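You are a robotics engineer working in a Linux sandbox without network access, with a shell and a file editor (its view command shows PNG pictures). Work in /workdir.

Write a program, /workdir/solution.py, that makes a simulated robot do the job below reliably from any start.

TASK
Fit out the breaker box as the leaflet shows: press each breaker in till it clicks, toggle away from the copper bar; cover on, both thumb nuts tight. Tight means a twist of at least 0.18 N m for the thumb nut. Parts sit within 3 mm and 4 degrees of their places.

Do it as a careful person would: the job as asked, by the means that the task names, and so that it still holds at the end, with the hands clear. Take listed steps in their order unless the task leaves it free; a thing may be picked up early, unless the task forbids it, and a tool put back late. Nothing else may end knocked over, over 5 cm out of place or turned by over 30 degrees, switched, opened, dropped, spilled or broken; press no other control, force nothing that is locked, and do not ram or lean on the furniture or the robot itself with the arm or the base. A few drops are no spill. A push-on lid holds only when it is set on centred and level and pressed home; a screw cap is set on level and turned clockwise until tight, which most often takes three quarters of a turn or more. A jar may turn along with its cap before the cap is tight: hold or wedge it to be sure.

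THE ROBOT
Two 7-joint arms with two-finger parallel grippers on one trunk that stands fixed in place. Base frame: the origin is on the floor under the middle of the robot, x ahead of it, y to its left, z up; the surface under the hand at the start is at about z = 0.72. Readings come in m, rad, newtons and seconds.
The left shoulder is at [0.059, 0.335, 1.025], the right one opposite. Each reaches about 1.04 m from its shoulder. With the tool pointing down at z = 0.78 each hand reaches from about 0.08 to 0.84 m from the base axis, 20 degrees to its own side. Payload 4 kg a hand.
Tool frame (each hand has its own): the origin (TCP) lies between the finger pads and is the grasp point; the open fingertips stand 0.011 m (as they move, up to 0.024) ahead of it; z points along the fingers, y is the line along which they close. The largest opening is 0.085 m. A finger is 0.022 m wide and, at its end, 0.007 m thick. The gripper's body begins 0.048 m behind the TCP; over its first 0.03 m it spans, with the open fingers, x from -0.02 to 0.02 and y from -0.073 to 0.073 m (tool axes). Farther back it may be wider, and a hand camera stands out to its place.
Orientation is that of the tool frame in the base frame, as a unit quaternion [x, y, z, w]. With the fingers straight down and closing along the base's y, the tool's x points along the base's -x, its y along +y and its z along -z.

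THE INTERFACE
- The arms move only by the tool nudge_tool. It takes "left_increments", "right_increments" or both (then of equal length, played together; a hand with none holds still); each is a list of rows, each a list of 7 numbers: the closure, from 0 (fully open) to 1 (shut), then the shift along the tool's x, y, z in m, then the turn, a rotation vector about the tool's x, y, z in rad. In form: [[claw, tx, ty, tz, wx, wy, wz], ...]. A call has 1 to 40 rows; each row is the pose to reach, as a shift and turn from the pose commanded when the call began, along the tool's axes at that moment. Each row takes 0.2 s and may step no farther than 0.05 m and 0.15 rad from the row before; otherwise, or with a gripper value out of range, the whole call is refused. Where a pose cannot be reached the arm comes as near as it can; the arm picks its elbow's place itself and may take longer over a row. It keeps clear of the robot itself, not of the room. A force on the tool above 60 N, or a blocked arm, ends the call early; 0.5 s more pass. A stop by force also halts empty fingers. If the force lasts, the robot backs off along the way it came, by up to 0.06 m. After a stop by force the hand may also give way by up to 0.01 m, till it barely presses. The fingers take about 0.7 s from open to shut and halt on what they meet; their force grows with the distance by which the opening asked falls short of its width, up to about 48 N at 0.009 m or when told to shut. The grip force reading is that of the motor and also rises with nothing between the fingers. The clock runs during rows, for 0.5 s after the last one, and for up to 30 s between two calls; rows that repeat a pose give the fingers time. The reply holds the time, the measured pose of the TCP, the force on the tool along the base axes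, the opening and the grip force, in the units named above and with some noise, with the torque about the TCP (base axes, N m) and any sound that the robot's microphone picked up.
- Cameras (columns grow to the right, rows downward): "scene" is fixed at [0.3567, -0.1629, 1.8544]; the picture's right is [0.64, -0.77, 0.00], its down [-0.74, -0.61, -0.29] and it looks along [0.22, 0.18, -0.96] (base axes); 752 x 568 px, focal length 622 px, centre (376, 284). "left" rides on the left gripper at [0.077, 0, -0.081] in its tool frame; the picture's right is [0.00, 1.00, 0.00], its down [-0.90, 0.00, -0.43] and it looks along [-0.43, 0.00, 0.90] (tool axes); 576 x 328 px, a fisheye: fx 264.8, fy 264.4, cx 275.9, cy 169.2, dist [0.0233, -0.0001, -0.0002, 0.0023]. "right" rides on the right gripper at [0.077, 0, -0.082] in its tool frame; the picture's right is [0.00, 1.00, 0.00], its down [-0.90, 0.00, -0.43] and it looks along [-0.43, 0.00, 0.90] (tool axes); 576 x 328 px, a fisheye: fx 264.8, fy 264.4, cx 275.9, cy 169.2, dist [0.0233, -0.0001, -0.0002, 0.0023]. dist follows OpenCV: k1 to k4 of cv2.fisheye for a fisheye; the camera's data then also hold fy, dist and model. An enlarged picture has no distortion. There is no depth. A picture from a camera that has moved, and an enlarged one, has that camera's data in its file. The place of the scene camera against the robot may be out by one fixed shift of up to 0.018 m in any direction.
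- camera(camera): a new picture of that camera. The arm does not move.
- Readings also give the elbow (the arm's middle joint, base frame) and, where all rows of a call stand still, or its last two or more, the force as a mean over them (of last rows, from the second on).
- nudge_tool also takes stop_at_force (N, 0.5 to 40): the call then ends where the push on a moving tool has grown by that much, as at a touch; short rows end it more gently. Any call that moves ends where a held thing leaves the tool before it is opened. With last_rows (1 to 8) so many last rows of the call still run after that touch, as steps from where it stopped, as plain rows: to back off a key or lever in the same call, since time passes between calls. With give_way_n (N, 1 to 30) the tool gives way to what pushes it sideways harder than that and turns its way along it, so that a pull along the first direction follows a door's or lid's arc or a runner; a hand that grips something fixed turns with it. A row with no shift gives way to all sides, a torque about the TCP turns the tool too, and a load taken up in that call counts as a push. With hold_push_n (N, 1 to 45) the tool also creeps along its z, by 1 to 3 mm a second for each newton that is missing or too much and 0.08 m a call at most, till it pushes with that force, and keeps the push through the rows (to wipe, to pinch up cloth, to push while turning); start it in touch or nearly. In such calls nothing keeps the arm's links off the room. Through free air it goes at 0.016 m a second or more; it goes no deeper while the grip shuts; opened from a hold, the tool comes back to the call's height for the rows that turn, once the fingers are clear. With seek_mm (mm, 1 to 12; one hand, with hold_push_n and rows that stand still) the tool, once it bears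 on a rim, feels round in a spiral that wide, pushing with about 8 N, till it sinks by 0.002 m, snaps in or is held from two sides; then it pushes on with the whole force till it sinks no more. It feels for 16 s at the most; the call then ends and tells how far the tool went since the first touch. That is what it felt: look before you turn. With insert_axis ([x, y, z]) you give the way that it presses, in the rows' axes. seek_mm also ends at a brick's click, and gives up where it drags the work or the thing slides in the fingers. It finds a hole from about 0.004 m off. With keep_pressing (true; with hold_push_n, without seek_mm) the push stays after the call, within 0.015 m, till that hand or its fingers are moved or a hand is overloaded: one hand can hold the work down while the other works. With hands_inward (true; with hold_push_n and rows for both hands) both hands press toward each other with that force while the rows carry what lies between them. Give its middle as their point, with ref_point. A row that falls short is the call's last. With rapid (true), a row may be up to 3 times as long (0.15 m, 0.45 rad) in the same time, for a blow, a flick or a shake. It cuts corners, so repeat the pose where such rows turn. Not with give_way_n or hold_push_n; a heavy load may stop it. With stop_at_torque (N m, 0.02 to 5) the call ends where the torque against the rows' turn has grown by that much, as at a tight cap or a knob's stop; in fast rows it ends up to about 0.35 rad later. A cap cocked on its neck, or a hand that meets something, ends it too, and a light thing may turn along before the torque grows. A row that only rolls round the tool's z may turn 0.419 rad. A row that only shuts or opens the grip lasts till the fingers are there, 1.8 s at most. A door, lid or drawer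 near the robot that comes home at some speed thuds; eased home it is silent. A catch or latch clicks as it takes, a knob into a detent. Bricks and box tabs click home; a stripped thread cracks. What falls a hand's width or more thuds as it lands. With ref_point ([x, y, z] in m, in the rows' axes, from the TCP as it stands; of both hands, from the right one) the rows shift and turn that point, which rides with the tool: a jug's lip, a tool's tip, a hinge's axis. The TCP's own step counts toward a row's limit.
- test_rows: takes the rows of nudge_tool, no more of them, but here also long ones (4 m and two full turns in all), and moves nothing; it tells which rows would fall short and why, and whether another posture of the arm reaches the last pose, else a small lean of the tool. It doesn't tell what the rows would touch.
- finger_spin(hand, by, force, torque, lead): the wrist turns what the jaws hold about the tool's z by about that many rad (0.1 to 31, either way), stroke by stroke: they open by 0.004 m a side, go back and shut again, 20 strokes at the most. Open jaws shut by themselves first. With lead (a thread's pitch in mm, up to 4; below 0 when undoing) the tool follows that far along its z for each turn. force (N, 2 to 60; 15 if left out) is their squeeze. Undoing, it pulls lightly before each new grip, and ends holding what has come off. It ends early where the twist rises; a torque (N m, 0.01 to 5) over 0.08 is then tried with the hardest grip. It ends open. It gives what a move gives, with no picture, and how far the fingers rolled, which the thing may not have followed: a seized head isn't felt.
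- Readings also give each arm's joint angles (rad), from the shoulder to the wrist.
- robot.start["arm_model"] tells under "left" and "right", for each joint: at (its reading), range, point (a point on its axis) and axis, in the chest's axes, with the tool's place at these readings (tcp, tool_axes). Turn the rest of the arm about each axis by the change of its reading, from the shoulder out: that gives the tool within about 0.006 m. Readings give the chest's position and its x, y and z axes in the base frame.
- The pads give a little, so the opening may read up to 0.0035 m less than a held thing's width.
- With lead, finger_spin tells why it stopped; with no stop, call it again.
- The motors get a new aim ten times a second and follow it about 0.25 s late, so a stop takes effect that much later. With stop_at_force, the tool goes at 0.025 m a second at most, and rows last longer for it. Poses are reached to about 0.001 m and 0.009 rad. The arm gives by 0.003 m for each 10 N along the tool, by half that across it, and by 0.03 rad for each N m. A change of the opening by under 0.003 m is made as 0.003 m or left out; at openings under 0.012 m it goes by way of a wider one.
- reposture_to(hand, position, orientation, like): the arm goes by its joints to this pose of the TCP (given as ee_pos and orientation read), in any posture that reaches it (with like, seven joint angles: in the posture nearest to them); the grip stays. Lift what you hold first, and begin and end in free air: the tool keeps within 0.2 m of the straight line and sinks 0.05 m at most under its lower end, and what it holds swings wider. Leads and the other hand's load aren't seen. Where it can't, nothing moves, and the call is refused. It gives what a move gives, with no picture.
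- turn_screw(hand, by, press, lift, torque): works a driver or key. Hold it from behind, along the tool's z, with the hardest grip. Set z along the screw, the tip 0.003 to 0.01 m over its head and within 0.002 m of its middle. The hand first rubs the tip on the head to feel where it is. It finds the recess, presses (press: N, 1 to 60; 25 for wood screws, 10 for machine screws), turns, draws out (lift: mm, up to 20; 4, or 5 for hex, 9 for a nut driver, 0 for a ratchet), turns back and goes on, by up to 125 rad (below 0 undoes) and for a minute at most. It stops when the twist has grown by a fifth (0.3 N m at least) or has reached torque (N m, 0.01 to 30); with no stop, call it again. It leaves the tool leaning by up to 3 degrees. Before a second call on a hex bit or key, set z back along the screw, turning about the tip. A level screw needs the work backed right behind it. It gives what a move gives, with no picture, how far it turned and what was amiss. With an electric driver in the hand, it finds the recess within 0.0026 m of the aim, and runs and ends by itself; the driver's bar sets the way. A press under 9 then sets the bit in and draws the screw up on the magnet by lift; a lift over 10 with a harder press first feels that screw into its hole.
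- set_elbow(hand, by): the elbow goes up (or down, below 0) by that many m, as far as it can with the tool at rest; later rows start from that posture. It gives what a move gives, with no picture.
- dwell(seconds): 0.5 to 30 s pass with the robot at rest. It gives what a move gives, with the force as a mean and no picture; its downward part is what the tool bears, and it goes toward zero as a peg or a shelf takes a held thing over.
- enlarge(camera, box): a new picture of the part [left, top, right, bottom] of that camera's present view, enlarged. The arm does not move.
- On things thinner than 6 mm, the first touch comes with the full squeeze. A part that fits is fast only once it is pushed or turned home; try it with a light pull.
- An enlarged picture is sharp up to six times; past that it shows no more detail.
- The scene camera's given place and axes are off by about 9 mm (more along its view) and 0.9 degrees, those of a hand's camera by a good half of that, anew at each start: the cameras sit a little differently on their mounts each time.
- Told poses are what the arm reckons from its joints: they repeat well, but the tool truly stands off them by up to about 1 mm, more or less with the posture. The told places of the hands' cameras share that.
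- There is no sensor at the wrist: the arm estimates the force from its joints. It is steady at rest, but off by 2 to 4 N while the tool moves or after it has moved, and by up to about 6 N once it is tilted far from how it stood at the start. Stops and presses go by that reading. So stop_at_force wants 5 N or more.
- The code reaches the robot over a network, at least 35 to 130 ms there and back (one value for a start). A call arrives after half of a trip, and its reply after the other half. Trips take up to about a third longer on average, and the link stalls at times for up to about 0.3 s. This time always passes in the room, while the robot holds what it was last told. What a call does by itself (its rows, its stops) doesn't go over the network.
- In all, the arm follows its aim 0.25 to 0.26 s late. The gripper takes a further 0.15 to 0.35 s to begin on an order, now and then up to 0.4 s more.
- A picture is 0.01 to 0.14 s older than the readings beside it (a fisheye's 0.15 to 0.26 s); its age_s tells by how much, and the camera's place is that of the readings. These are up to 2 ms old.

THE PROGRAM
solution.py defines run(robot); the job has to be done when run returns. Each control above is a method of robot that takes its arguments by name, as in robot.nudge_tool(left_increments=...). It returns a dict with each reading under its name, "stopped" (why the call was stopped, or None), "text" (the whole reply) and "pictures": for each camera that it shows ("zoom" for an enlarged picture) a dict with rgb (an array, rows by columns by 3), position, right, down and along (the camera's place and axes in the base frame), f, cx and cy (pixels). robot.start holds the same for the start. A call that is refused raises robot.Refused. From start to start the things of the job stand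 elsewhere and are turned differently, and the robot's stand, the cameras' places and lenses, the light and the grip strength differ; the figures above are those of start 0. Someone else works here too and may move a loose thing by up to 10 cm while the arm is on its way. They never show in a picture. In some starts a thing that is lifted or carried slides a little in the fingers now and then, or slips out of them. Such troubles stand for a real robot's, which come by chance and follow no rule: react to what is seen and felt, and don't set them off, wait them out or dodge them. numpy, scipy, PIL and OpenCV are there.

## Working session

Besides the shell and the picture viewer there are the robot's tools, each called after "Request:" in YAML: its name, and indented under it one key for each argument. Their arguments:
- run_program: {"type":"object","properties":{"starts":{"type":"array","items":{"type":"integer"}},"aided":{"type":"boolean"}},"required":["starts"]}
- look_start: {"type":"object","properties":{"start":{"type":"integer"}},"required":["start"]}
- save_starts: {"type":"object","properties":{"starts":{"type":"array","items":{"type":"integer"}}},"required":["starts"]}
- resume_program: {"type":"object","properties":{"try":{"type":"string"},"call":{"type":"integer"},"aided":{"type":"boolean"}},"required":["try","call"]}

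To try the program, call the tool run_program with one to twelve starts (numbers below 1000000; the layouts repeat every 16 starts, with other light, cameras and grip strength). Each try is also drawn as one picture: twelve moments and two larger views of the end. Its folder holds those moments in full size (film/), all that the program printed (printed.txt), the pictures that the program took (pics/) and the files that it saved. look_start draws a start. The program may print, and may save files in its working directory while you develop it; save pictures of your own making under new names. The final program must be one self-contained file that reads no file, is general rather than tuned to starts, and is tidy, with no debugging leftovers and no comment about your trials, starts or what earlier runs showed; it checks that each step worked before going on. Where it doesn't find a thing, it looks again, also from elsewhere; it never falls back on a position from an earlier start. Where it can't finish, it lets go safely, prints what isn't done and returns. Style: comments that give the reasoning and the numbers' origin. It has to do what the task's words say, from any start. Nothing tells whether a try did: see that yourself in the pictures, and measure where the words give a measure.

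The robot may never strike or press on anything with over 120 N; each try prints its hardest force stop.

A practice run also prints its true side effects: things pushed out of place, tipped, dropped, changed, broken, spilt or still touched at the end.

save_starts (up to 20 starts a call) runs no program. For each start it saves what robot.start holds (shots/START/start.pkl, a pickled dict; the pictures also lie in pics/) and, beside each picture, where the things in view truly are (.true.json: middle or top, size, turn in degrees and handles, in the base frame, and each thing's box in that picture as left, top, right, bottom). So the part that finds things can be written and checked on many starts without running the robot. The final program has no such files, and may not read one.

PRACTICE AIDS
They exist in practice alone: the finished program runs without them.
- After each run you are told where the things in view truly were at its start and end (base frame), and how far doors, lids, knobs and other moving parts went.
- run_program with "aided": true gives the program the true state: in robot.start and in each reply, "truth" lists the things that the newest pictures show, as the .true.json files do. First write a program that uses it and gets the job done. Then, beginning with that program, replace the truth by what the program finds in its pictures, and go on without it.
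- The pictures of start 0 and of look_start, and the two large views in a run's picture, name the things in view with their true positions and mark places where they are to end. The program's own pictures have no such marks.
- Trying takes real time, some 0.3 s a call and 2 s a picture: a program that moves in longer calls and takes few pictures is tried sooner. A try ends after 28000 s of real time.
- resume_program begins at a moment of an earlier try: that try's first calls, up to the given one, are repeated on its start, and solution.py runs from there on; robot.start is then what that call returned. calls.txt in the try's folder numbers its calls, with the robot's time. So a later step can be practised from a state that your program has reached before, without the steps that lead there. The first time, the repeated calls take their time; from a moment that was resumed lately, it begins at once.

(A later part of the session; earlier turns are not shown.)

```bash
cd /workdir && wc -l src/*.py dev/*.py && cat build.sh && cat src/p0_head.py src/p1_shapes.py
```

```text
    95 src/p0_head.py
   206 src/p1_shapes.py
   219 src/p2_vision.py
   202 src/p2b_find.py
   153 src/p3_arm.py
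   201 src/p4_plan.py
   322 src/p5_bench.py
   449 src/p6_job.py
    38 dev/base0.py
    28 dev/collect.py
   106 dev/hooks.py
    65 dev/lib.py
    57 dev/meas.py
     8 dev/off.py
  2149 total
#!/bin/bash
# build.sh dev|final [extra files]
cd /workdir
cat src/p0_head.py src/p1_shapes.py src/p2_vision.py src/p2b_find.py src/p3_arm.py src/p4_plan.py src/p5_bench.py src/p6_job.py > solution.py
if [ "$1" = dev ]; then shift; cat "$@" dev/hooks.py </dev/null >> solution.py; fi
python3 -m py_compile solution.py && wc -l solution.py; rm -rf __pycache__
"""Fit out the breaker box: seven breakers, the cover and two thumb nuts.

Every thing is a small solid model whose edges are fitted to the hand cameras' pictures.
A breaker has to go in upright, held by its nose, as its neighbours leave no room at its
sides. One that lies is therefore first stood up on the bare table and then taken again.

Poses are 4 x 4 matrices in the base frame. Lengths are in m, those of the models in mm.
"""
from functools import cached_property, lru_cache, partial
from itertools import product

import cv2
import numpy as np
from scipy.spatial import ConvexHull
from scipy.spatial.transform import Rotation

MM = 0.001
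DEG = np.pi / 180


class Trouble(Exception):
    """A step did not work. The text says what was seen or felt, and where is the place to look."""

    def __init__(self, text, where=None):
        super().__init__(text)
        self.where = where


# ---------------------------------------------------------------------------- poses

def pose(position=(0, 0, 0), rotation=None):
    result = np.eye(4)
    result[:3, 3] = position
    if rotation is not None:
        result[:3, :3] = rotation
    return result


def shift(x=0.0, y=0.0, z=0.0):
    return pose((x, y, z))


def turn(x=0.0, y=0.0, z=0.0):
    return pose(rotation=Rotation.from_rotvec([x, y, z]).as_matrix())


def from_vector(vector):
    """The pose of a shift (three numbers) and a rotation vector (three more)."""
    return pose(vector[:3], Rotation.from_rotvec(vector[3:6]).as_matrix())


def to_vector(transform):
    return np.r_[transform[:3, 3], Rotation.from_matrix(transform[:3, :3]).as_rotvec()]


def inverse(transform):
    return np.linalg.inv(transform)


def apply(transform, points):
    return np.asarray(points) @ transform[:3, :3].T + transform[:3, 3]


def gap(a, b):
    """Distance and angle between two poses."""
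    vector = to_vector(inverse(a) @ b)
    return np.linalg.norm(vector[:3]), np.linalg.norm(vector[3:])


def heading(transform):
    """Direction of a pose's x axis, seen from above."""
    return np.arctan2(transform[1, 0], transform[0, 0])


def levelled(transform):
    return pose(transform[:3, 3]) @ turn(z=heading(transform))


def unit(vectors):
    return vectors / np.maximum(np.linalg.norm(vectors, axis=-1, keepdims=True), 1e-12)


def swing(a, b):
    """Rotation vector of the shortest turn from direction a to direction b."""
    axis = np.cross(a, b)
    return unit(axis) * np.arctan2(np.linalg.norm(axis), np.dot(a, b))


def between(a, b, count):
    """Poses on the straight way from a (left out) to b."""
    vector = to_vector(inverse(a) @ b)
    return [a @ from_vector(vector * k / count) for k in range(1, count + 1)]


FINGERS_DOWN = turn(y=np.pi)


# ---------------------------------------------------------------------------- shapes

def block(x, y, z):
    return np.array(list(product(x, y, z)), float)


def circle(radius, z, x=0.0, y=0.0, count=16):
    angles = np.arange(count + 1) * 2 * np.pi / count
    return np.c_[x + radius * np.cos(angles), y + radius * np.sin(angles), np.full(count + 1, z)]


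def cylinder(radius, z, x=0.0, y=0.0, count=16):
    return np.vstack([circle(radius, level, x, y, count) for level in z])


def chamfered(x, y, z, size):
    """A block whose upper and upright edges are cut off."""
    inner_x, inner_y, wall = (x[0] + size, x[1] - size), (y[0] + size, y[1] - size), (z[0], z[1] - size)
    return np.vstack([block(x, inner_y, wall), block(inner_x, y, wall), block(inner_x, inner_y, z)])


def mirrored(parts, axis):
    """The parts, and their mirror images across one axis."""
    flip = np.where(np.arange(3) == axis, -1, 1)
    return [np.array(part, float) * sign for part in parts for sign in (1, flip)]


def steps_along(a, b, spacing):
    count = max(1, round(np.linalg.norm(b - a) / spacing))
    return a + (np.arange(count)[:, None] + 0.5) / count * (b - a)


class Shape:
    """A thing as convex solids, each given by its corners in mm.

    Its edges are sampled for the fit to a picture: those of the solids, but for the
    `plain` ones that show none to rely on, and the further `lines`.
    """

    def __init__(self, solids=(), plain=(), lines=(), spacing=4.0):
        hulls = [ConvexHull(np.array(corners) * MM) for corners in (*solids, *plain)]
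        faces = [np.unique(hull.equations.round(7), axis=0) for hull in hulls]
        self.planes = np.vstack(faces)
        self.firsts = np.cumsum([0] + [len(f) for f in faces[:-1]])
        self.corners = np.vstack([hull.points[hull.vertices] for hull in hulls])
        self.bounds = np.array([self.corners.min(axis=0), self.corners.max(axis=0)])
        self.middle = self.bounds.mean(axis=0)
        self.radius = np.linalg.norm(self.corners - self.middle, axis=1).max()
        self.hulls, self.spacing = hulls, spacing * MM
        samples = [np.empty((0, 12))]
        for index, hull in enumerate(hulls):
            for a, b, first, second in self.edges_of(hull):
                points = steps_along(a, b, spacing * MM)
                # Where an edge touches another solid, it is a seam or lies in a dark corner.
                free = np.delete(self.depths(points), index, axis=1).min(axis=1, initial=1) > 0.6 * MM
                if index < len(solids):
                    samples += [np.r_[p, unit(b - a), first, second] for p in points[free]]
        for line in lines:
            line = np.array(line) * MM
            for a, b in zip(line, line[1:]):
                samples += [np.r_[p, unit(b - a), np.zeros(6)] for p in steps_along(a, b, spacing * MM)]
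        self.points, self.tangents, *self.normals = np.split(np.vstack(samples), 4, axis=1)

    @cached_property
    def skin(self):
        """Points all over the surface, the corners among them."""
        points = []
        for hull in self.hulls:
            for a, b, c in hull.points[hull.simplices]:
                count = int(np.linalg.norm([a - b, b - c, c - a], axis=1).max() / self.spacing) + 1
                i, j = np.array(np.triu_indices(count + 1))[:, :, None] / count
                points.append(a + j * (b - a) + i * (c - b))
        points = np.vstack(points)
        firsts = np.unique(np.rint(points / self.spacing), axis=0, return_index=True)[1]
        return np.vstack([points[firsts], self.corners])

    @staticmethod
    def edges_of(hull):
        for face, neighbours in enumerate(hull.neighbors):
            for corner, other in enumerate(neighbours):
                first, second = hull.equations[[face, other], :3]
                if face < other and first @ second < 0.9999:
                    yield *hull.points[np.delete(hull.simplices[face], corner)], first, second

    def depths(self, points):
        """How far each point lies outside each solid, at least."""
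        return np.maximum.reduceat(points @ self.planes[:, :3].T + self.planes[:, 3], self.firsts, axis=1)

    def hides(self, eye, points, margin=-0.3 * MM):
        """Whether the solids, grown by the margin, lie between the eye and each point."""
        height = self.planes[:, :3] @ eye + self.planes[:, 3] - margin
        rate = (points - eye) @ self.planes[:, :3].T
        crossing = -height / np.where(np.abs(rate) < 1e-12, 1e-12, rate)
        enter = np.maximum.reduceat(np.where(rate < 0, crossing, 0), self.firsts, axis=1)
        leave = np.minimum.reduceat(np.where(rate < 0, 1, np.minimum(crossing, 1)), self.firsts, axis=1)
        return np.any(enter < leave, axis=1)


# The sizes below were measured in the hand cameras' pictures and with the fingers.
PITCH = 25.4                               # of the slots
BOX_TOP = 65.6
STUD_X, STUD_TOP = 130.0, 77.0
SEAT = 12.8                                # a breaker's base over the box's, once clicked in
SHOULDER, NOSE_TOP = 50.2, 65.3


def breaker_solids(slots):
    """Body, foot, nose and toggle.

    x across its thickness, y toward the notch for the copper bar, z up from its base.
    """
    def sides(inset):
        return inset - slots * PITCH / 2, slots * PITCH / 2 - inset

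    return [block(sides(0.6), (-37, 37), (9.1, SHOULDER)),
            np.vstack([block(sides(1.5), (-37, 21.1), (1.4, 9.1)), block(sides(2.9), (-35.8, 21.1), (0,))]),
            np.vstack([block(sides(1.1), (-20, 20), (SHOULDER, 63.9)), block(sides(1.1), (-18.6, 18.6), (NOSE_TOP,))]),
            chamfered(sides(5.4), (-15, -5), (NOSE_TOP, 74.4), 1.5)]


def breaker_shape(slots, test_button):
    """A breaker with its rivets, and either a test button or a label and terminal screws."""
    solids = breaker_solids(slots)
    lines = mirrored([circle(2.2, slots * PITCH / 2, y, z, 6)[:, [2, 0, 1]] for y, z in ((28, 42.6), (-27.8, 18))], 0)
    if test_button:
        solids.append(chamfered((-5.9, 5.9), (10, 17), (NOSE_TOP, 68.4), 1))
    else:
        lines.append([(x, y, NOSE_TOP) for x, y in ((-9, -3), (9, -3), (9, 8), (-9, 8), (-9, -3))])
        lines += [circle(4.5, SHOULDER + 0.3, (k + 0.5 - slots / 2) * PITCH, -29, 8) for k in range(slots)]
    return Shape(solids, lines=lines, spacing=3.5)


def slot_seat(before, slots):
    """Where a breaker sits in the box, with so many of the eight slots taken to its left."""
    return np.array([(before + slots / 2 - 4) * PITCH, 0.0, SEAT])


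# The cover has the same axes as the box; z up from its underside.
PLATE, HANDLE_Y, HANDLE_TOP = 2.5, 52.0, 27.0
COVER_SOLIDS = (mirrored([block((-153, 153), (21, 83), (0, PLATE)),
                          chamfered((-30, 30), (HANDLE_Y - 6, HANDLE_Y + 6), (PLATE, HANDLE_TOP), 3)], 1)
                + mirrored([block((103, 153), (-21, 21), (0, PLATE))], 0))
COVER = Shape(COVER_SOLIDS, lines=mirrored([circle(4.5, PLATE, STUD_X, count=12)], 0), spacing=6)

# The nut's z runs along its thread, up from the hub's end. It takes six turns of 1 mm.
HUB, NUT_TOP, THREAD = 5.0, 17.0, 6.0
NUT = Shape([cylinder(13.7, (HUB, NUT_TOP), count=24), cylinder(8, (0, HUB))],
            lines=[circle(3.35, level, count=10) for level in (0, NUT_TOP)], spacing=3)
NUT_SEAT = BOX_TOP + PLATE


def box_shape(widths=(), covered=False, nuts=()):
    """The box with breakers of these widths in it, perhaps the cover, and nuts on these sides.

    x along the slots from left to right, y toward the copper bar, z up from its base.
    The cover has 1.5 mm of play on the studs, so its edges tell nothing of the box.
    """
    taken = sum(widths)
    breakers = [solid + slot_seat(sum(widths[:k]), slots)
                for k, slots in enumerate(widths) for solid in breaker_solids(slots)]
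    bar = [block(((taken - 4) * PITCH - 0.2, 101.8), (23.3, 35.9), (SEAT, 19.8))] if taken < 8 else []
    return Shape(mirrored([block((-149.9, 149.9), (77.2, 79.9), (0, BOX_TOP))], 1)
                 + mirrored([block((147.2, 149.9), (-79.9, 79.9), (0, BOX_TOP)),
                             block((116, 147.2), (-13.6, 13.6), (63.3, 65.3))], 0) + bar + breakers,
                 plain=mirrored([block((-104, 104), (38, 43.5), (0, 26))], 1)
                 + mirrored([cylinder(3, (65, STUD_TOP), STUD_X, count=8)], 0)
                 + [block((-150, 150), (-80, 80), (0, 2)), block((-104, 104), (-38, 38), (0, SEAT))]
                 + [solid + (0, 0, BOX_TOP) for solid in COVER_SOLIDS if covered]
                 + [cylinder(14, (NUT_SEAT, NUT_SEAT + THREAD + NUT_TOP), side * STUD_X) for side in nuts],
                 spacing=5)


BOX = box_shape()


def fingertip(opening):
    """How far the tips stand ahead of the TCP: each finger swings on a link of 57.15 mm."""
    return (np.sqrt(57.15 ** 2 - (opening / MM / 2 - 5.44) ** 2) - 32.4) * MM


@lru_cache(maxsize=None)
def gripper_shape(millimetres):
    """The fingers at an opening, and the palm, in the tool frame."""
    y, tip = millimetres / 2, fingertip(millimetres * MM) / MM
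    finger = [block((-11, 11), (y, y + 7.5), (tip - 37.5, tip)),
              block((-7.5, 7.5), (y + 7.5, y + 12.5), (tip - 44, tip - 6)),
              np.vstack([block((-19.5, 19.5), (y + 2, y + 28), (tip - 44,)),
                         block((-19.5, 19.5), (5, 67), (-92, -76))])]
    return Shape(plain=mirrored(finger, 1) + [block((-20, 20), (-41, 41), (-100, -48))], spacing=7)


# What lies behind the palm: its housing, the camera with its bracket, and the wrist.
WRIST = Shape(plain=[cylinder(38, (-100, -140), count=12), block((-54, -28), (-15, 15), (-118, -82)),
                     block((60, 105), (-20, 20), (-120, -75)), block((0, 86), (-50, 50), (-165, -134)),
                     cylinder(55, (-140, -360), count=12)], spacing=18)

# The open pads' outlines as the hand's own camera sees them.
PADS = Shape(plain=[block((-20, 20), (-41, 41), (-100, -60))], spacing=1, lines=mirrored(
    [[(-11, 42.6, -24), (-11, 42.6, 3)], [(-4, 42.6, 10.9), (4, 42.6, 10.9)],
     [(9.5, 43.5, 9.4), (9.5, 48.5, 9.4)], [(11, 49.05, 0), (11, 49.05, 5)]], 1))

# The board that the kit lies on, and the leaflet that leans behind it, each from the table up.
BOARD = Shape([block((-480, 480), (-160, 160), (0, 12))], spacing=12)
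LEAFLET = Shape([[(x, y, z) for x in (-210, 210) for y, z in ((0, 0), (135, 265), (190, 0))]], spacing=12)
```

```bash
cd /workdir && cat src/p2_vision.py
```

```text
# ---------------------------------------------------------------------------- seeing

def told_camera(picture):
    axes = np.array([picture["right"], picture["down"], picture["along"]]).T
    return pose(picture["position"], Rotation.from_matrix(axes).as_matrix())


class View:
    """A hand camera's picture, with the way from points to its pixels and back."""

    # Brightness, red against blue, green against both. Colour counts for more than
    # brightness, as a shadow's edge has none.
    CHANNELS = np.float32([[1 / 3, 1 / 3, 1 / 3], [0.9, 0, -0.9], [-0.5, 1, -0.5]])

    def __init__(self, picture, hand):
        self.hand, self.told = hand, told_camera(picture)
        self.tool = self.told @ inverse(hand.lens)
        self.focal = np.array([picture["f"], picture.get("fy", picture["f"])])
        self.centre = np.array([picture["cx"], picture["cy"]]) - 0.5
        self.distortion = picture.get("dist")
        self.rgb = cv2.GaussianBlur(np.float32(picture["rgb"]), (0, 0), 0.7)
        self.size = np.array(self.rgb.shape[1::-1])
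        self.gripper = gripper_shape(round(hand.read("grip_width") / MM))
        self.tints = {}

    @cached_property
    def unblocked(self):
        """The pixels that show the room, and neither the hand nor the picture's rim."""
        grid = np.stack(np.meshgrid(*(np.linspace(0, n - 1, n // 4) for n in self.size)), axis=-1)
        free = self.shows(self.camera[:3, 3] + 0.3 * self.rays(grid.reshape(-1, 2)))
        free = np.uint8(free.reshape(grid.shape[:2]))
        return cv2.resize(free, self.size, interpolation=cv2.INTER_NEAREST) > 0

    @property
    def camera(self):
        return self.told @ self.hand.mount

    def bend(self, angle):
        return angle * np.polyval(np.r_[self.distortion[::-1], 1], angle ** 2)

    def pixels(self, local):
        """Pixels of points in the camera's frame."""
        across, depth = local[..., :2], local[..., 2:]
        if self.distortion is None:
            return across / np.maximum(depth, 1e-4) * self.focal + self.centre
        angle = np.arctan2(np.linalg.norm(across, axis=-1, keepdims=True), depth)
        return unit(across) * self.bend(angle) * self.focal + self.centre

    def project(self, points):
        return self.pixels(apply(inverse(self.camera), points))

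    def rays(self, pixels):
        across = (np.asarray(pixels) - self.centre) / self.focal
        radius = np.linalg.norm(across, axis=-1, keepdims=True)
        if self.distortion is None:
            angle = np.arctan(radius)
        else:
            table = np.linspace(0, 1.5, 200)
            angle = np.interp(radius, self.bend(table), table)
        return np.concatenate([unit(across) * np.sin(angle), np.cos(angle)], -1) @ self.camera[:3, :3].T

    def ground(self, pixels, height):
        """Where the pixels' rays come down to a height."""
        eye, rays = self.camera[:3, 3], self.rays(pixels)
        return eye + rays * (height - eye[2]) / np.minimum(rays[..., 2:], -0.05)

    def framed(self, points):
        """Whether the points lie in the picture; the fisheye's ends 60 degrees off its axis."""
        local = apply(inverse(self.camera), points)
        pixels = self.pixels(local)
        return (np.all((pixels > 3) & (pixels < self.size - 4), axis=-1)
                & (unit(local)[..., 2] > 0.52))

    def shows(self, points, others=()):
        """Whether the points lie in the picture and behind neither the hand nor a thing."""
        eye, seen = self.camera[:3, 3], self.framed(points)
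        for shape, place, margin in [(self.gripper, self.tool, 1.0 * MM),
                                     *((thing.shape, thing.pose, 0.0) for thing in others)]:
            back = inverse(place)
            seen[seen] = ~shape.hides(apply(back, eye), apply(back, points[seen]), margin)
        return seen

    def sample(self, image, pixels):
        flat = np.float32(pixels).reshape(len(pixels), -1, 2)
        values = cv2.remap(image, flat, None, cv2.INTER_LINEAR, borderMode=cv2.BORDER_REPLICATE)
        return values.reshape(pixels.shape[:-1] + image.shape[2:])

    def visible_edges(self, shape, place, others):
        """The indices of the shape's edge samples that this view should show."""
        eye = apply(inverse(place), self.camera[:3, 3])
        sight = unit(eye - shape.points)
        first, second = (np.sum(normal * sight, axis=1) for normal in shape.normals)
        sharp = np.sum(shape.normals[0] * shape.normals[1], axis=1) < 0.6
        # A crease shows if a face beside it does, a round surface only at its outline.
        shown = (first * second <= 0) | (sharp & (np.minimum(first, second) > 0.15))
        shown &= np.abs(np.sum(shape.tangents * sight, axis=1)) < 0.95
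        index = np.flatnonzero(shown)
        index = index[~shape.hides(eye, shape.points[index])]
        points = apply(place, shape.points[index])
        return index[self.framed(points) if others is None else self.shows(points, others)]

    def match(self, shape, place, index, reach):
        """Looks across each edge sample, as far as reach, for the picture's own edge.

        Gives the samples in the camera's frame, the direction looked in, the distance
        found along it, that distance's standard error, how clear the edge is (0 to 1),
        and how surely it should show: one with the thing itself behind it often doesn't.
        """
        relative = inverse(self.camera) @ place
        local = apply(relative, shape.points[index])
        tangents = shape.tangents[index] @ relative[:3, :3].T
        across = unit(np.cross(tangents, local))
        pixels = self.pixels(local)
        along = unit(self.pixels(local + 1e-4 * tangents) - pixels)
        normal = along[:, ::-1] * [1, -1]
        scale = np.sum((self.pixels(local + 1e-4 * across) - pixels) * normal, axis=1) / 1e-4
        normal, scale = normal * np.sign(scale)[:, None], np.abs(scale)
        span = np.maximum(reach * scale, 2.0)
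        stride = np.maximum(span / 14, 0.75)[:, None]
        offsets = np.arange(-16, 17) * stride
        grid = (pixels[:, None, None] + offsets[:, :, None, None] * normal[:, None, None]
                + np.array([-1.5, 0, 1.5])[:, None] * along[:, None, None])
        profile = self.sample(self.rgb, grid).mean(axis=2) @ self.CHANNELS.T
        change = profile[:, 2:] - profile[:, :-2]
        strength = np.linalg.norm(change, axis=2)
        middle, left, right = strength[:, 1:-1], strength[:, :-2], strength[:, 2:]
        # Contrast is taken against the local brightness, so black on dark grey counts too.
        contrast = middle / (profile[:, 2:-2, 0] + 40)
        clear = np.clip((contrast - 0.025) / 0.1, 0, None) ** 0.5
        nearness = np.exp(-0.7 * (offsets[:, 2:-2] / span[:, None]) ** 2)
        merit = clear * nearness * ((middle >= left) & (middle > right)
                                    & (np.abs(offsets[:, 2:-2]) <= span[:, None]))
        best = np.arange(len(index)), merit.argmax(axis=1)
        fraction = 0.5 * (right - left)[best] / np.maximum((2 * middle - left - right)[best], 1e-3)
        found = offsets[:, 2:-2][best] + np.clip(fraction, -0.5, 0.5) * stride[:, 0]
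        # Half a pixel, and 0.3 mm for the model and for the arm's own reckoning.
        error = np.hypot(0.5 / scale, 0.3 * MM)
        eye = apply(inverse(place), self.camera[:3, 3])
        inner = shape.hides(eye, 2 * shape.points[index] - eye)
        return (local, across, found / scale, error, np.minimum(clear[best], 1) * (merit[best] > 0),
                np.where(inner, 0.3, 1.0))


def robust_step(table, reach, stiffness, total):
    """One round of least squares, which lets go of edges that don't go with the rest.

    Each row of the table holds an edge sample's derivatives, then what match found.
    Gives the step, and the share of the samples that bear it out.
    """
    jacobian, (distance, error, clear, due) = table[:, :-4], table[:, -4:].T
    step = np.zeros(len(total))
    for softness in (0.9, 0.45, 0.3, 0.3):
        excess = (distance - jacobian @ step) / np.maximum(1.5 * error, softness * reach)
        # Samples along one edge share their errors, so each counts for a fifth.
        weighted = jacobian.T * clear / (5 * error ** 2 * (1 + excess ** 2) ** 2)
        step = np.linalg.solve(weighted @ jacobian + stiffness, weighted @ distance - stiffness @ total)
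    return step, np.average(clear * (np.abs(distance - jacobian @ step) < 2 * error), weights=due)


def moved(place, step, pivot):
    """A pose shifted, and turned about a point of its own, along the base's axes."""
    centre = shift(*apply(place, pivot))
    return centre @ from_vector(step) @ inverse(centre) @ place


def fit(shape, place, views, leeway, reaches, others=(), axes=np.eye(3)):
    """Moves a shape till its edges lie on those in the views.

    leeway: how far (one sigma) it may lie off the given place, along and about the
    axes. reaches: how far to look for the edges, round by round, in mm.
    Gives the pose and the share of the visible edges that the pictures bear out.
    """
    frame = np.kron(np.eye(2), axes)
    stiffness, total, support = frame @ np.diag(1 / np.square(leeway)) @ frame.T, np.zeros(6), 0.0
    for reach in np.array(reaches) * MM:
        shown = [(view, view.visible_edges(shape, place, others)) for view in views]
        shown = [(view, index) for view, index in shown if len(index) >= 8]
        if not shown:
            return place, 0.0
        parts = []
        for view, index in shown:
            local, across, *rest = view.match(shape, place, index, reach)
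            lever = apply(view.camera, local) - apply(place, shape.middle)
            across = across @ view.camera[:3, :3].T
            parts.append(np.column_stack([across, np.cross(lever, across), *rest]))
        step, support = robust_step(np.vstack(parts), reach, stiffness, total)
        place, total = moved(place, step, shape.middle), total + step
    return place, support


def calibrate(hand, views, box, reaches, leeway):
    """Fits how the camera sits on its mount, and with it the box's pose.

    The pads fix the camera's place. The box, level and seen from several sides, fixes
    its turn. The mount is off by some 5 mm and 0.5 degrees.
    """
    stiffness = np.diag(1 / np.square(np.r_[[6 * MM] * 3, [0.6 * DEG] * 3, leeway]))
    total = np.zeros(6)
    for reach in np.array(reaches) * MM:
        parts = []
        for view, on_box in product(views, (False, True) if box is not None else (False,)):
            shape, place = (BOX, box) if on_box else (PADS, view.tool)
            index = view.visible_edges(shape, place, () if on_box else None)
            if len(index) >= 8:
                local, across, *rest = view.match(shape, place, index, reach)
                way = across @ view.camera[:3, :3].T * on_box
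                lever = apply(view.camera, local) - apply(place, shape.middle)
                parts.append(np.column_stack([-across, -np.cross(local, across),
                                              way, np.cross(lever, way), *rest]))
        if not parts:
            return box, 0.0
        table = np.vstack(parts)
        step, support = robust_step(table, reach, stiffness, np.r_[to_vector(hand.mount), total])
        hand.mount, total = hand.mount @ from_vector(step[:6]), total + step[6:]
        if box is not None:
            box = moved(box, step[6:], BOX.middle)
    return box, support
```

```bash
cd /workdir && cat src/p2b_find.py
```

```text
# ---------------------------------------------------------------------------- finding things

def ramp(value, low, high):
    return np.clip((value - low) / (high - low), 0, 1)


def tint(name, rgb):
    """How well white-balanced pixels go with a colour, from 0 to 1.

    The bounds lie midway between what the pictures show of it and of the things around it.
    """
    r, g, b = np.moveaxis(rgb, -1, 0)
    wood = ramp((r - b) / (r + b + 20), 0.06, 0.12)
    brass = ramp((g - b) / (g + b + 20), 0.18, 0.26) * (r > 0.95 * g)
    return {"wood": lambda: wood,
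            "grey": lambda: 1 - wood,
            "black": lambda: np.maximum((1 - wood) * ramp(g, 165, 125), ramp(g, 75, 55)),
            "dark": lambda: (1 - wood) * ramp(g, 110, 70),
            "white": lambda: (1 - wood) * ramp(g, 65, 100),
            "blue": lambda: ramp((b - r) / (b + 20), 0.17, 0.3),
            "green": lambda: ramp((g - np.maximum(r, b)) / (g + 20), 0.06, 0.14),
            "red": lambda: ramp((r - g - 1.5 * np.abs(g - b)) / (r + 20), 0.12, 0.25),
            "copper": lambda: ramp((r - g) / (r + 20), 0.22, 0.32),
            "brass": lambda: brass,
            "no brass": lambda: 1 - brass}[name]()


def lattice(x, y, z):
    return block(x, y, z) * MM


class Kind:
    """What the things of one sort look like and how they may lie.

    paints: (colour, points that show it, weight); the first one is looked for first.
    rests: the ways it may lie, as turns; leans: the ways it may also have fallen.
    yaws, grain: how many headings to guess, and how far apart.
    tries: how many of the guesses at one spot to fit.
    """

    def __init__(self, name, shape, paints, rests, leans, yaws, grain, tries=12):
        self.name, self.shape, self.paints = name, shape, paints
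        self.yaws, self.grain, self.tries = yaws, grain, tries
        self.rests, self.leans = ([shift(z=-apply(way, shape.corners)[:, 2].min()) @ way for way in ways]
                                  for ways in (rests, leans))


ON_SIDES = [turn(y=np.pi / 2), turn(y=-np.pi / 2)]
ON_ENDS = [turn(x=np.pi / 2), turn(x=-np.pi / 2)]
ON_EDGES = [turn(*swing(unit(up), (0, 0, 1))) for up in block(*[(-1, 0, 1)] * 3) if np.abs(up).sum() > 1]


def breaker_kind(name, slots, body, toggle):
    sides = np.array([-1, 1]) * (slots * PITCH / 2 - 4)
    inside = np.vstack([lattice(sides, (-33, -11, 11, 33), (13, 29, 46)),
                        lattice(sides, (-32, -8, 16), (4,)), lattice(sides, (-16, 14), (58,))])
    paints = [(toggle, lattice(sides - np.sign(sides) * 3.5, (-12, -8), (72,)), 1), (body, inside, 3)]
    kind = Kind(name, breaker_shape(slots, body == "white"), paints,
                [np.eye(4), *ON_SIDES, *ON_ENDS], ON_EDGES, 24, 4 * MM)
    kind.slots = slots
    return kind


DOUBLE = breaker_kind("double breaker", 2, "black", "green")
GROUND_FAULT = breaker_kind("ground-fault breaker", 1, "white", "red")
SINGLE = breaker_kind("single breaker", 1, "black", "blue")
# From left to right, as the leaflet shows.
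ROW = [DOUBLE, GROUND_FAULT, SINGLE, SINGLE, GROUND_FAULT, SINGLE, SINGLE]

NUT_KIND = Kind("thumb nut", NUT, [("brass", circle(9, 11.5, count=8)[1:] * MM, 2),
                                   ("no brass", lattice((-15, 15), (-15, 15), (-4, 26)), 1)],
                [turn(y=angle * DEG) for angle in (0, 55, 90, 180)],
                [turn(y=angle * DEG) for angle in (28, 120, 150)], 12, 4 * MM, tries=26)
COVER_KIND = Kind("cover", COVER, [
    ("dark", lattice((-22, 0, 22), (HANDLE_Y,), (20,)), 1),
    ("dark", lattice((-22, 0, 22), (-HANDLE_Y,), (20,)), 1),
    ("white", lattice((-145, -105, -65, 65, 105, 145), (-75, -30, 30, 75), (PLATE,)), 3),
    ("wood", lattice((-80, -40, 0, 40, 80), (0,), (PLATE,)), 1)], [np.eye(4)],
    [turn(x * DEG, y * DEG) for x, y in ((0, 13), (0, 24), (22, 0), (40, 0), (15, 13), (-15, 13))], 72, 8 * MM)
BOX_KIND = Kind("box", BOX, [
    ("copper", lattice(np.arange(-96, 97, 24), (29.5,), (20,)), 2),
    ("dark", lattice(np.arange(-96, 97, 48), (-25, 5), (SEAT,)), 1),
    ("grey", lattice((-143, -70, 0, 70, 143), (-73, 73), (BOX_TOP,)), 1)], [np.eye(4)], [], 72, 8 * MM)


class Thing:
    def __init__(self, kind, place, shape=None):
        self.kind, self.pose = kind, place
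        self.shape = shape or kind.shape

    @property
    def middle(self):
        return apply(self.pose, self.shape.middle)


def colour_at(views, colour, points, others=()):
    """The colour's match at the points in each view, and whether that view shows them."""
    flat = points.reshape(-1, 3)
    values, seen = np.zeros((2, len(views), len(flat)), np.float32)
    for k, view in enumerate(views):
        if colour not in view.tints:
            view.tints[colour] = tint(colour, view.rgb * view.hand.balance)
        column, row = np.clip(np.rint(view.project(flat)).astype(int), 0, view.size - 1).T
        seen[k] = view.unblocked[row, column] & (view.shows(flat, others) if others else True)
        values[k] = view.tints[colour][row, column] * seen[k]
    shape = (len(views), *points.shape[:-1])
    return values.reshape(shape), seen.reshape(shape)


def likeness(kind, places, views, others=()):
    """How well the colours in the views go with a thing at each of the poses, from 0 to 1."""
    total = 0
    for colour, points, weight in kind.paints:
        world = points @ places[:, :3, :3].transpose(0, 2, 1) + places[:, None, :3, 3]
        values, seen = colour_at(views, colour, world, others)
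        total += weight * values.sum(axis=(0, 2)) / np.maximum(seen.sum(axis=(0, 2)), len(points) / 2)
    return total / sum(weight for *_, weight in kind.paints)


def guesses(kind, views, centre, extent, level, others, rests):
    """Poses within the extent of the centre that the colours allow, the likeliest first."""
    colour, points, _ = kind.paints[0]
    axes = [np.arange(c - e, c + e, kind.grain) for c, e in zip(centre, extent)]
    found, scores = [np.empty((0, 4, 4))], [[]]
    for rest in rests:
        # The mark is the first paint's uppermost part, which the thing itself is least apt to hide.
        marks = apply(rest, points)
        mark = marks[marks[:, 2] > marks[:, 2].max() - 5 * MM].mean(axis=0)
        grid = np.stack(np.meshgrid(*axes, [level + mark[2]]), axis=-1).reshape(-1, 3)
        grid = grid[colour_at(views, colour, grid)[0].max(axis=0) > 0.5]
        values, seen = colour_at(views, colour, grid, others)
        # Even so, it may show in no more than a quarter of the views.
        grid = grid[values.sum(axis=0) > 0.24 * np.maximum(seen.sum(axis=0), 1)]
        if len(grid) == 0:
            continue
        round_from_above = kind.shape is NUT and abs(rest[2, 2]) > 0.99
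        for yaw in np.linspace(0, 2 * np.pi, 1 if round_from_above else kind.yaws, endpoint=False):
            places = np.tile(turn(z=yaw) @ shift(*-mark) @ rest, (len(grid), 1, 1))
            places[:, :3, 3] += grid
            found.append(places)
            scores.append(likeness(kind, places, views))
    scores = np.concatenate(scores)
    order = np.argsort(-scores)
    return np.vstack(found)[order[scores[order] > 0.55]]


# How far a guess may be off. What lies over the board's edge leans by up to 20 degrees.
ROUGH = [8 * MM] * 3 + [15 * DEG] * 3
ROUGH_LEVEL = [15 * MM, 15 * MM, 6 * MM, 0.1 * DEG, 0.1 * DEG, 10 * DEG]
SURE = 0.6                                 # true fits rate 0.7 to 1, false ones under 0.5


def merit(kind, place, views, leeway, reaches, others):
    """Fits a pose, and rates it by its edges.

    The colours only have to go along, as a thing hides up to a third of its own paints.
    """
    place, support = fit(kind.shape, place, views, leeway, reaches, others)
    return support * ramp(likeness(kind, place[None], views, others)[0], 0.2, 0.65), place


def best_views(views, point, others):
    """The three nearest views that show a point."""
    return sorted((view for view in views if view.shows(point[None], others)[0]),
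                  key=lambda view: np.linalg.norm(view.camera[:3, 3] - point))[:3] or views[-1:]


def find(kind, views, centre, extent, level, others=(), most=1, fallen=False):
    """The things of a kind that the views show near the centre, at about a level, as (merit, thing)."""
    places = guesses(kind, views, centre[:2], extent, level, others, kind.leans if fallen else kind.rests)
    leeway = ROUGH_LEVEL if kind is BOX_KIND else ROUGH
    mark, results = kind.paints[0][1].mean(axis=0), []
    for _ in range(most + 5):
        if len(places) == 0:
            break
        # Take the guesses round the best one's mark, and of those each way of lying once.
        marks = places[:, :3, :3] @ mark + places[:, :3, 3]
        near = np.linalg.norm((marks - marks[0])[:, :2], axis=1) < 16 * MM
        group, places, tries = places[near], places[~near], []
        while len(group) and len(tries) < kind.tries * (1 + 2 * fallen):
            tries.append(group[0])
            group = group[np.sum(group[:, :3, :3] * group[0, :3, :3], axis=(1, 2)) < 1 + 2 * np.cos(20 * DEG)]
        useful = best_views(views, apply(tries[0], kind.shape.middle), others)
        rated = [merit(kind, place, useful, leeway, (9, 6, 4, 2.5), others) for place in tries]
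        rated = [merit(kind, place, useful, leeway, (4, 3, 2, 1.5, 1.5), others)
                 for _, place in sorted(rated, key=lambda pair: -pair[0])[:4]]
        value, place = max(rated, key=lambda pair: pair[0])
        results.append((value, Thing(kind, place)))
    kept = []
    for value, thing in sorted(results, key=lambda pair: -pair[0]):
        rivals = [*others, *(other for _, other in kept)]
        if value > SURE and not any(overlap(thing, other) for other in rivals):
            kept.append((value, thing))
    return kept[:most]


def overlap(a, b):
    """Whether two things would take up the same room."""
    inner = a.shape.middle + 0.6 * (a.shape.skin - a.shape.middle)
    return np.mean(b.shape.depths(apply(inverse(b.pose) @ a.pose, inner)).min(axis=1) < 0) > 0.05
```

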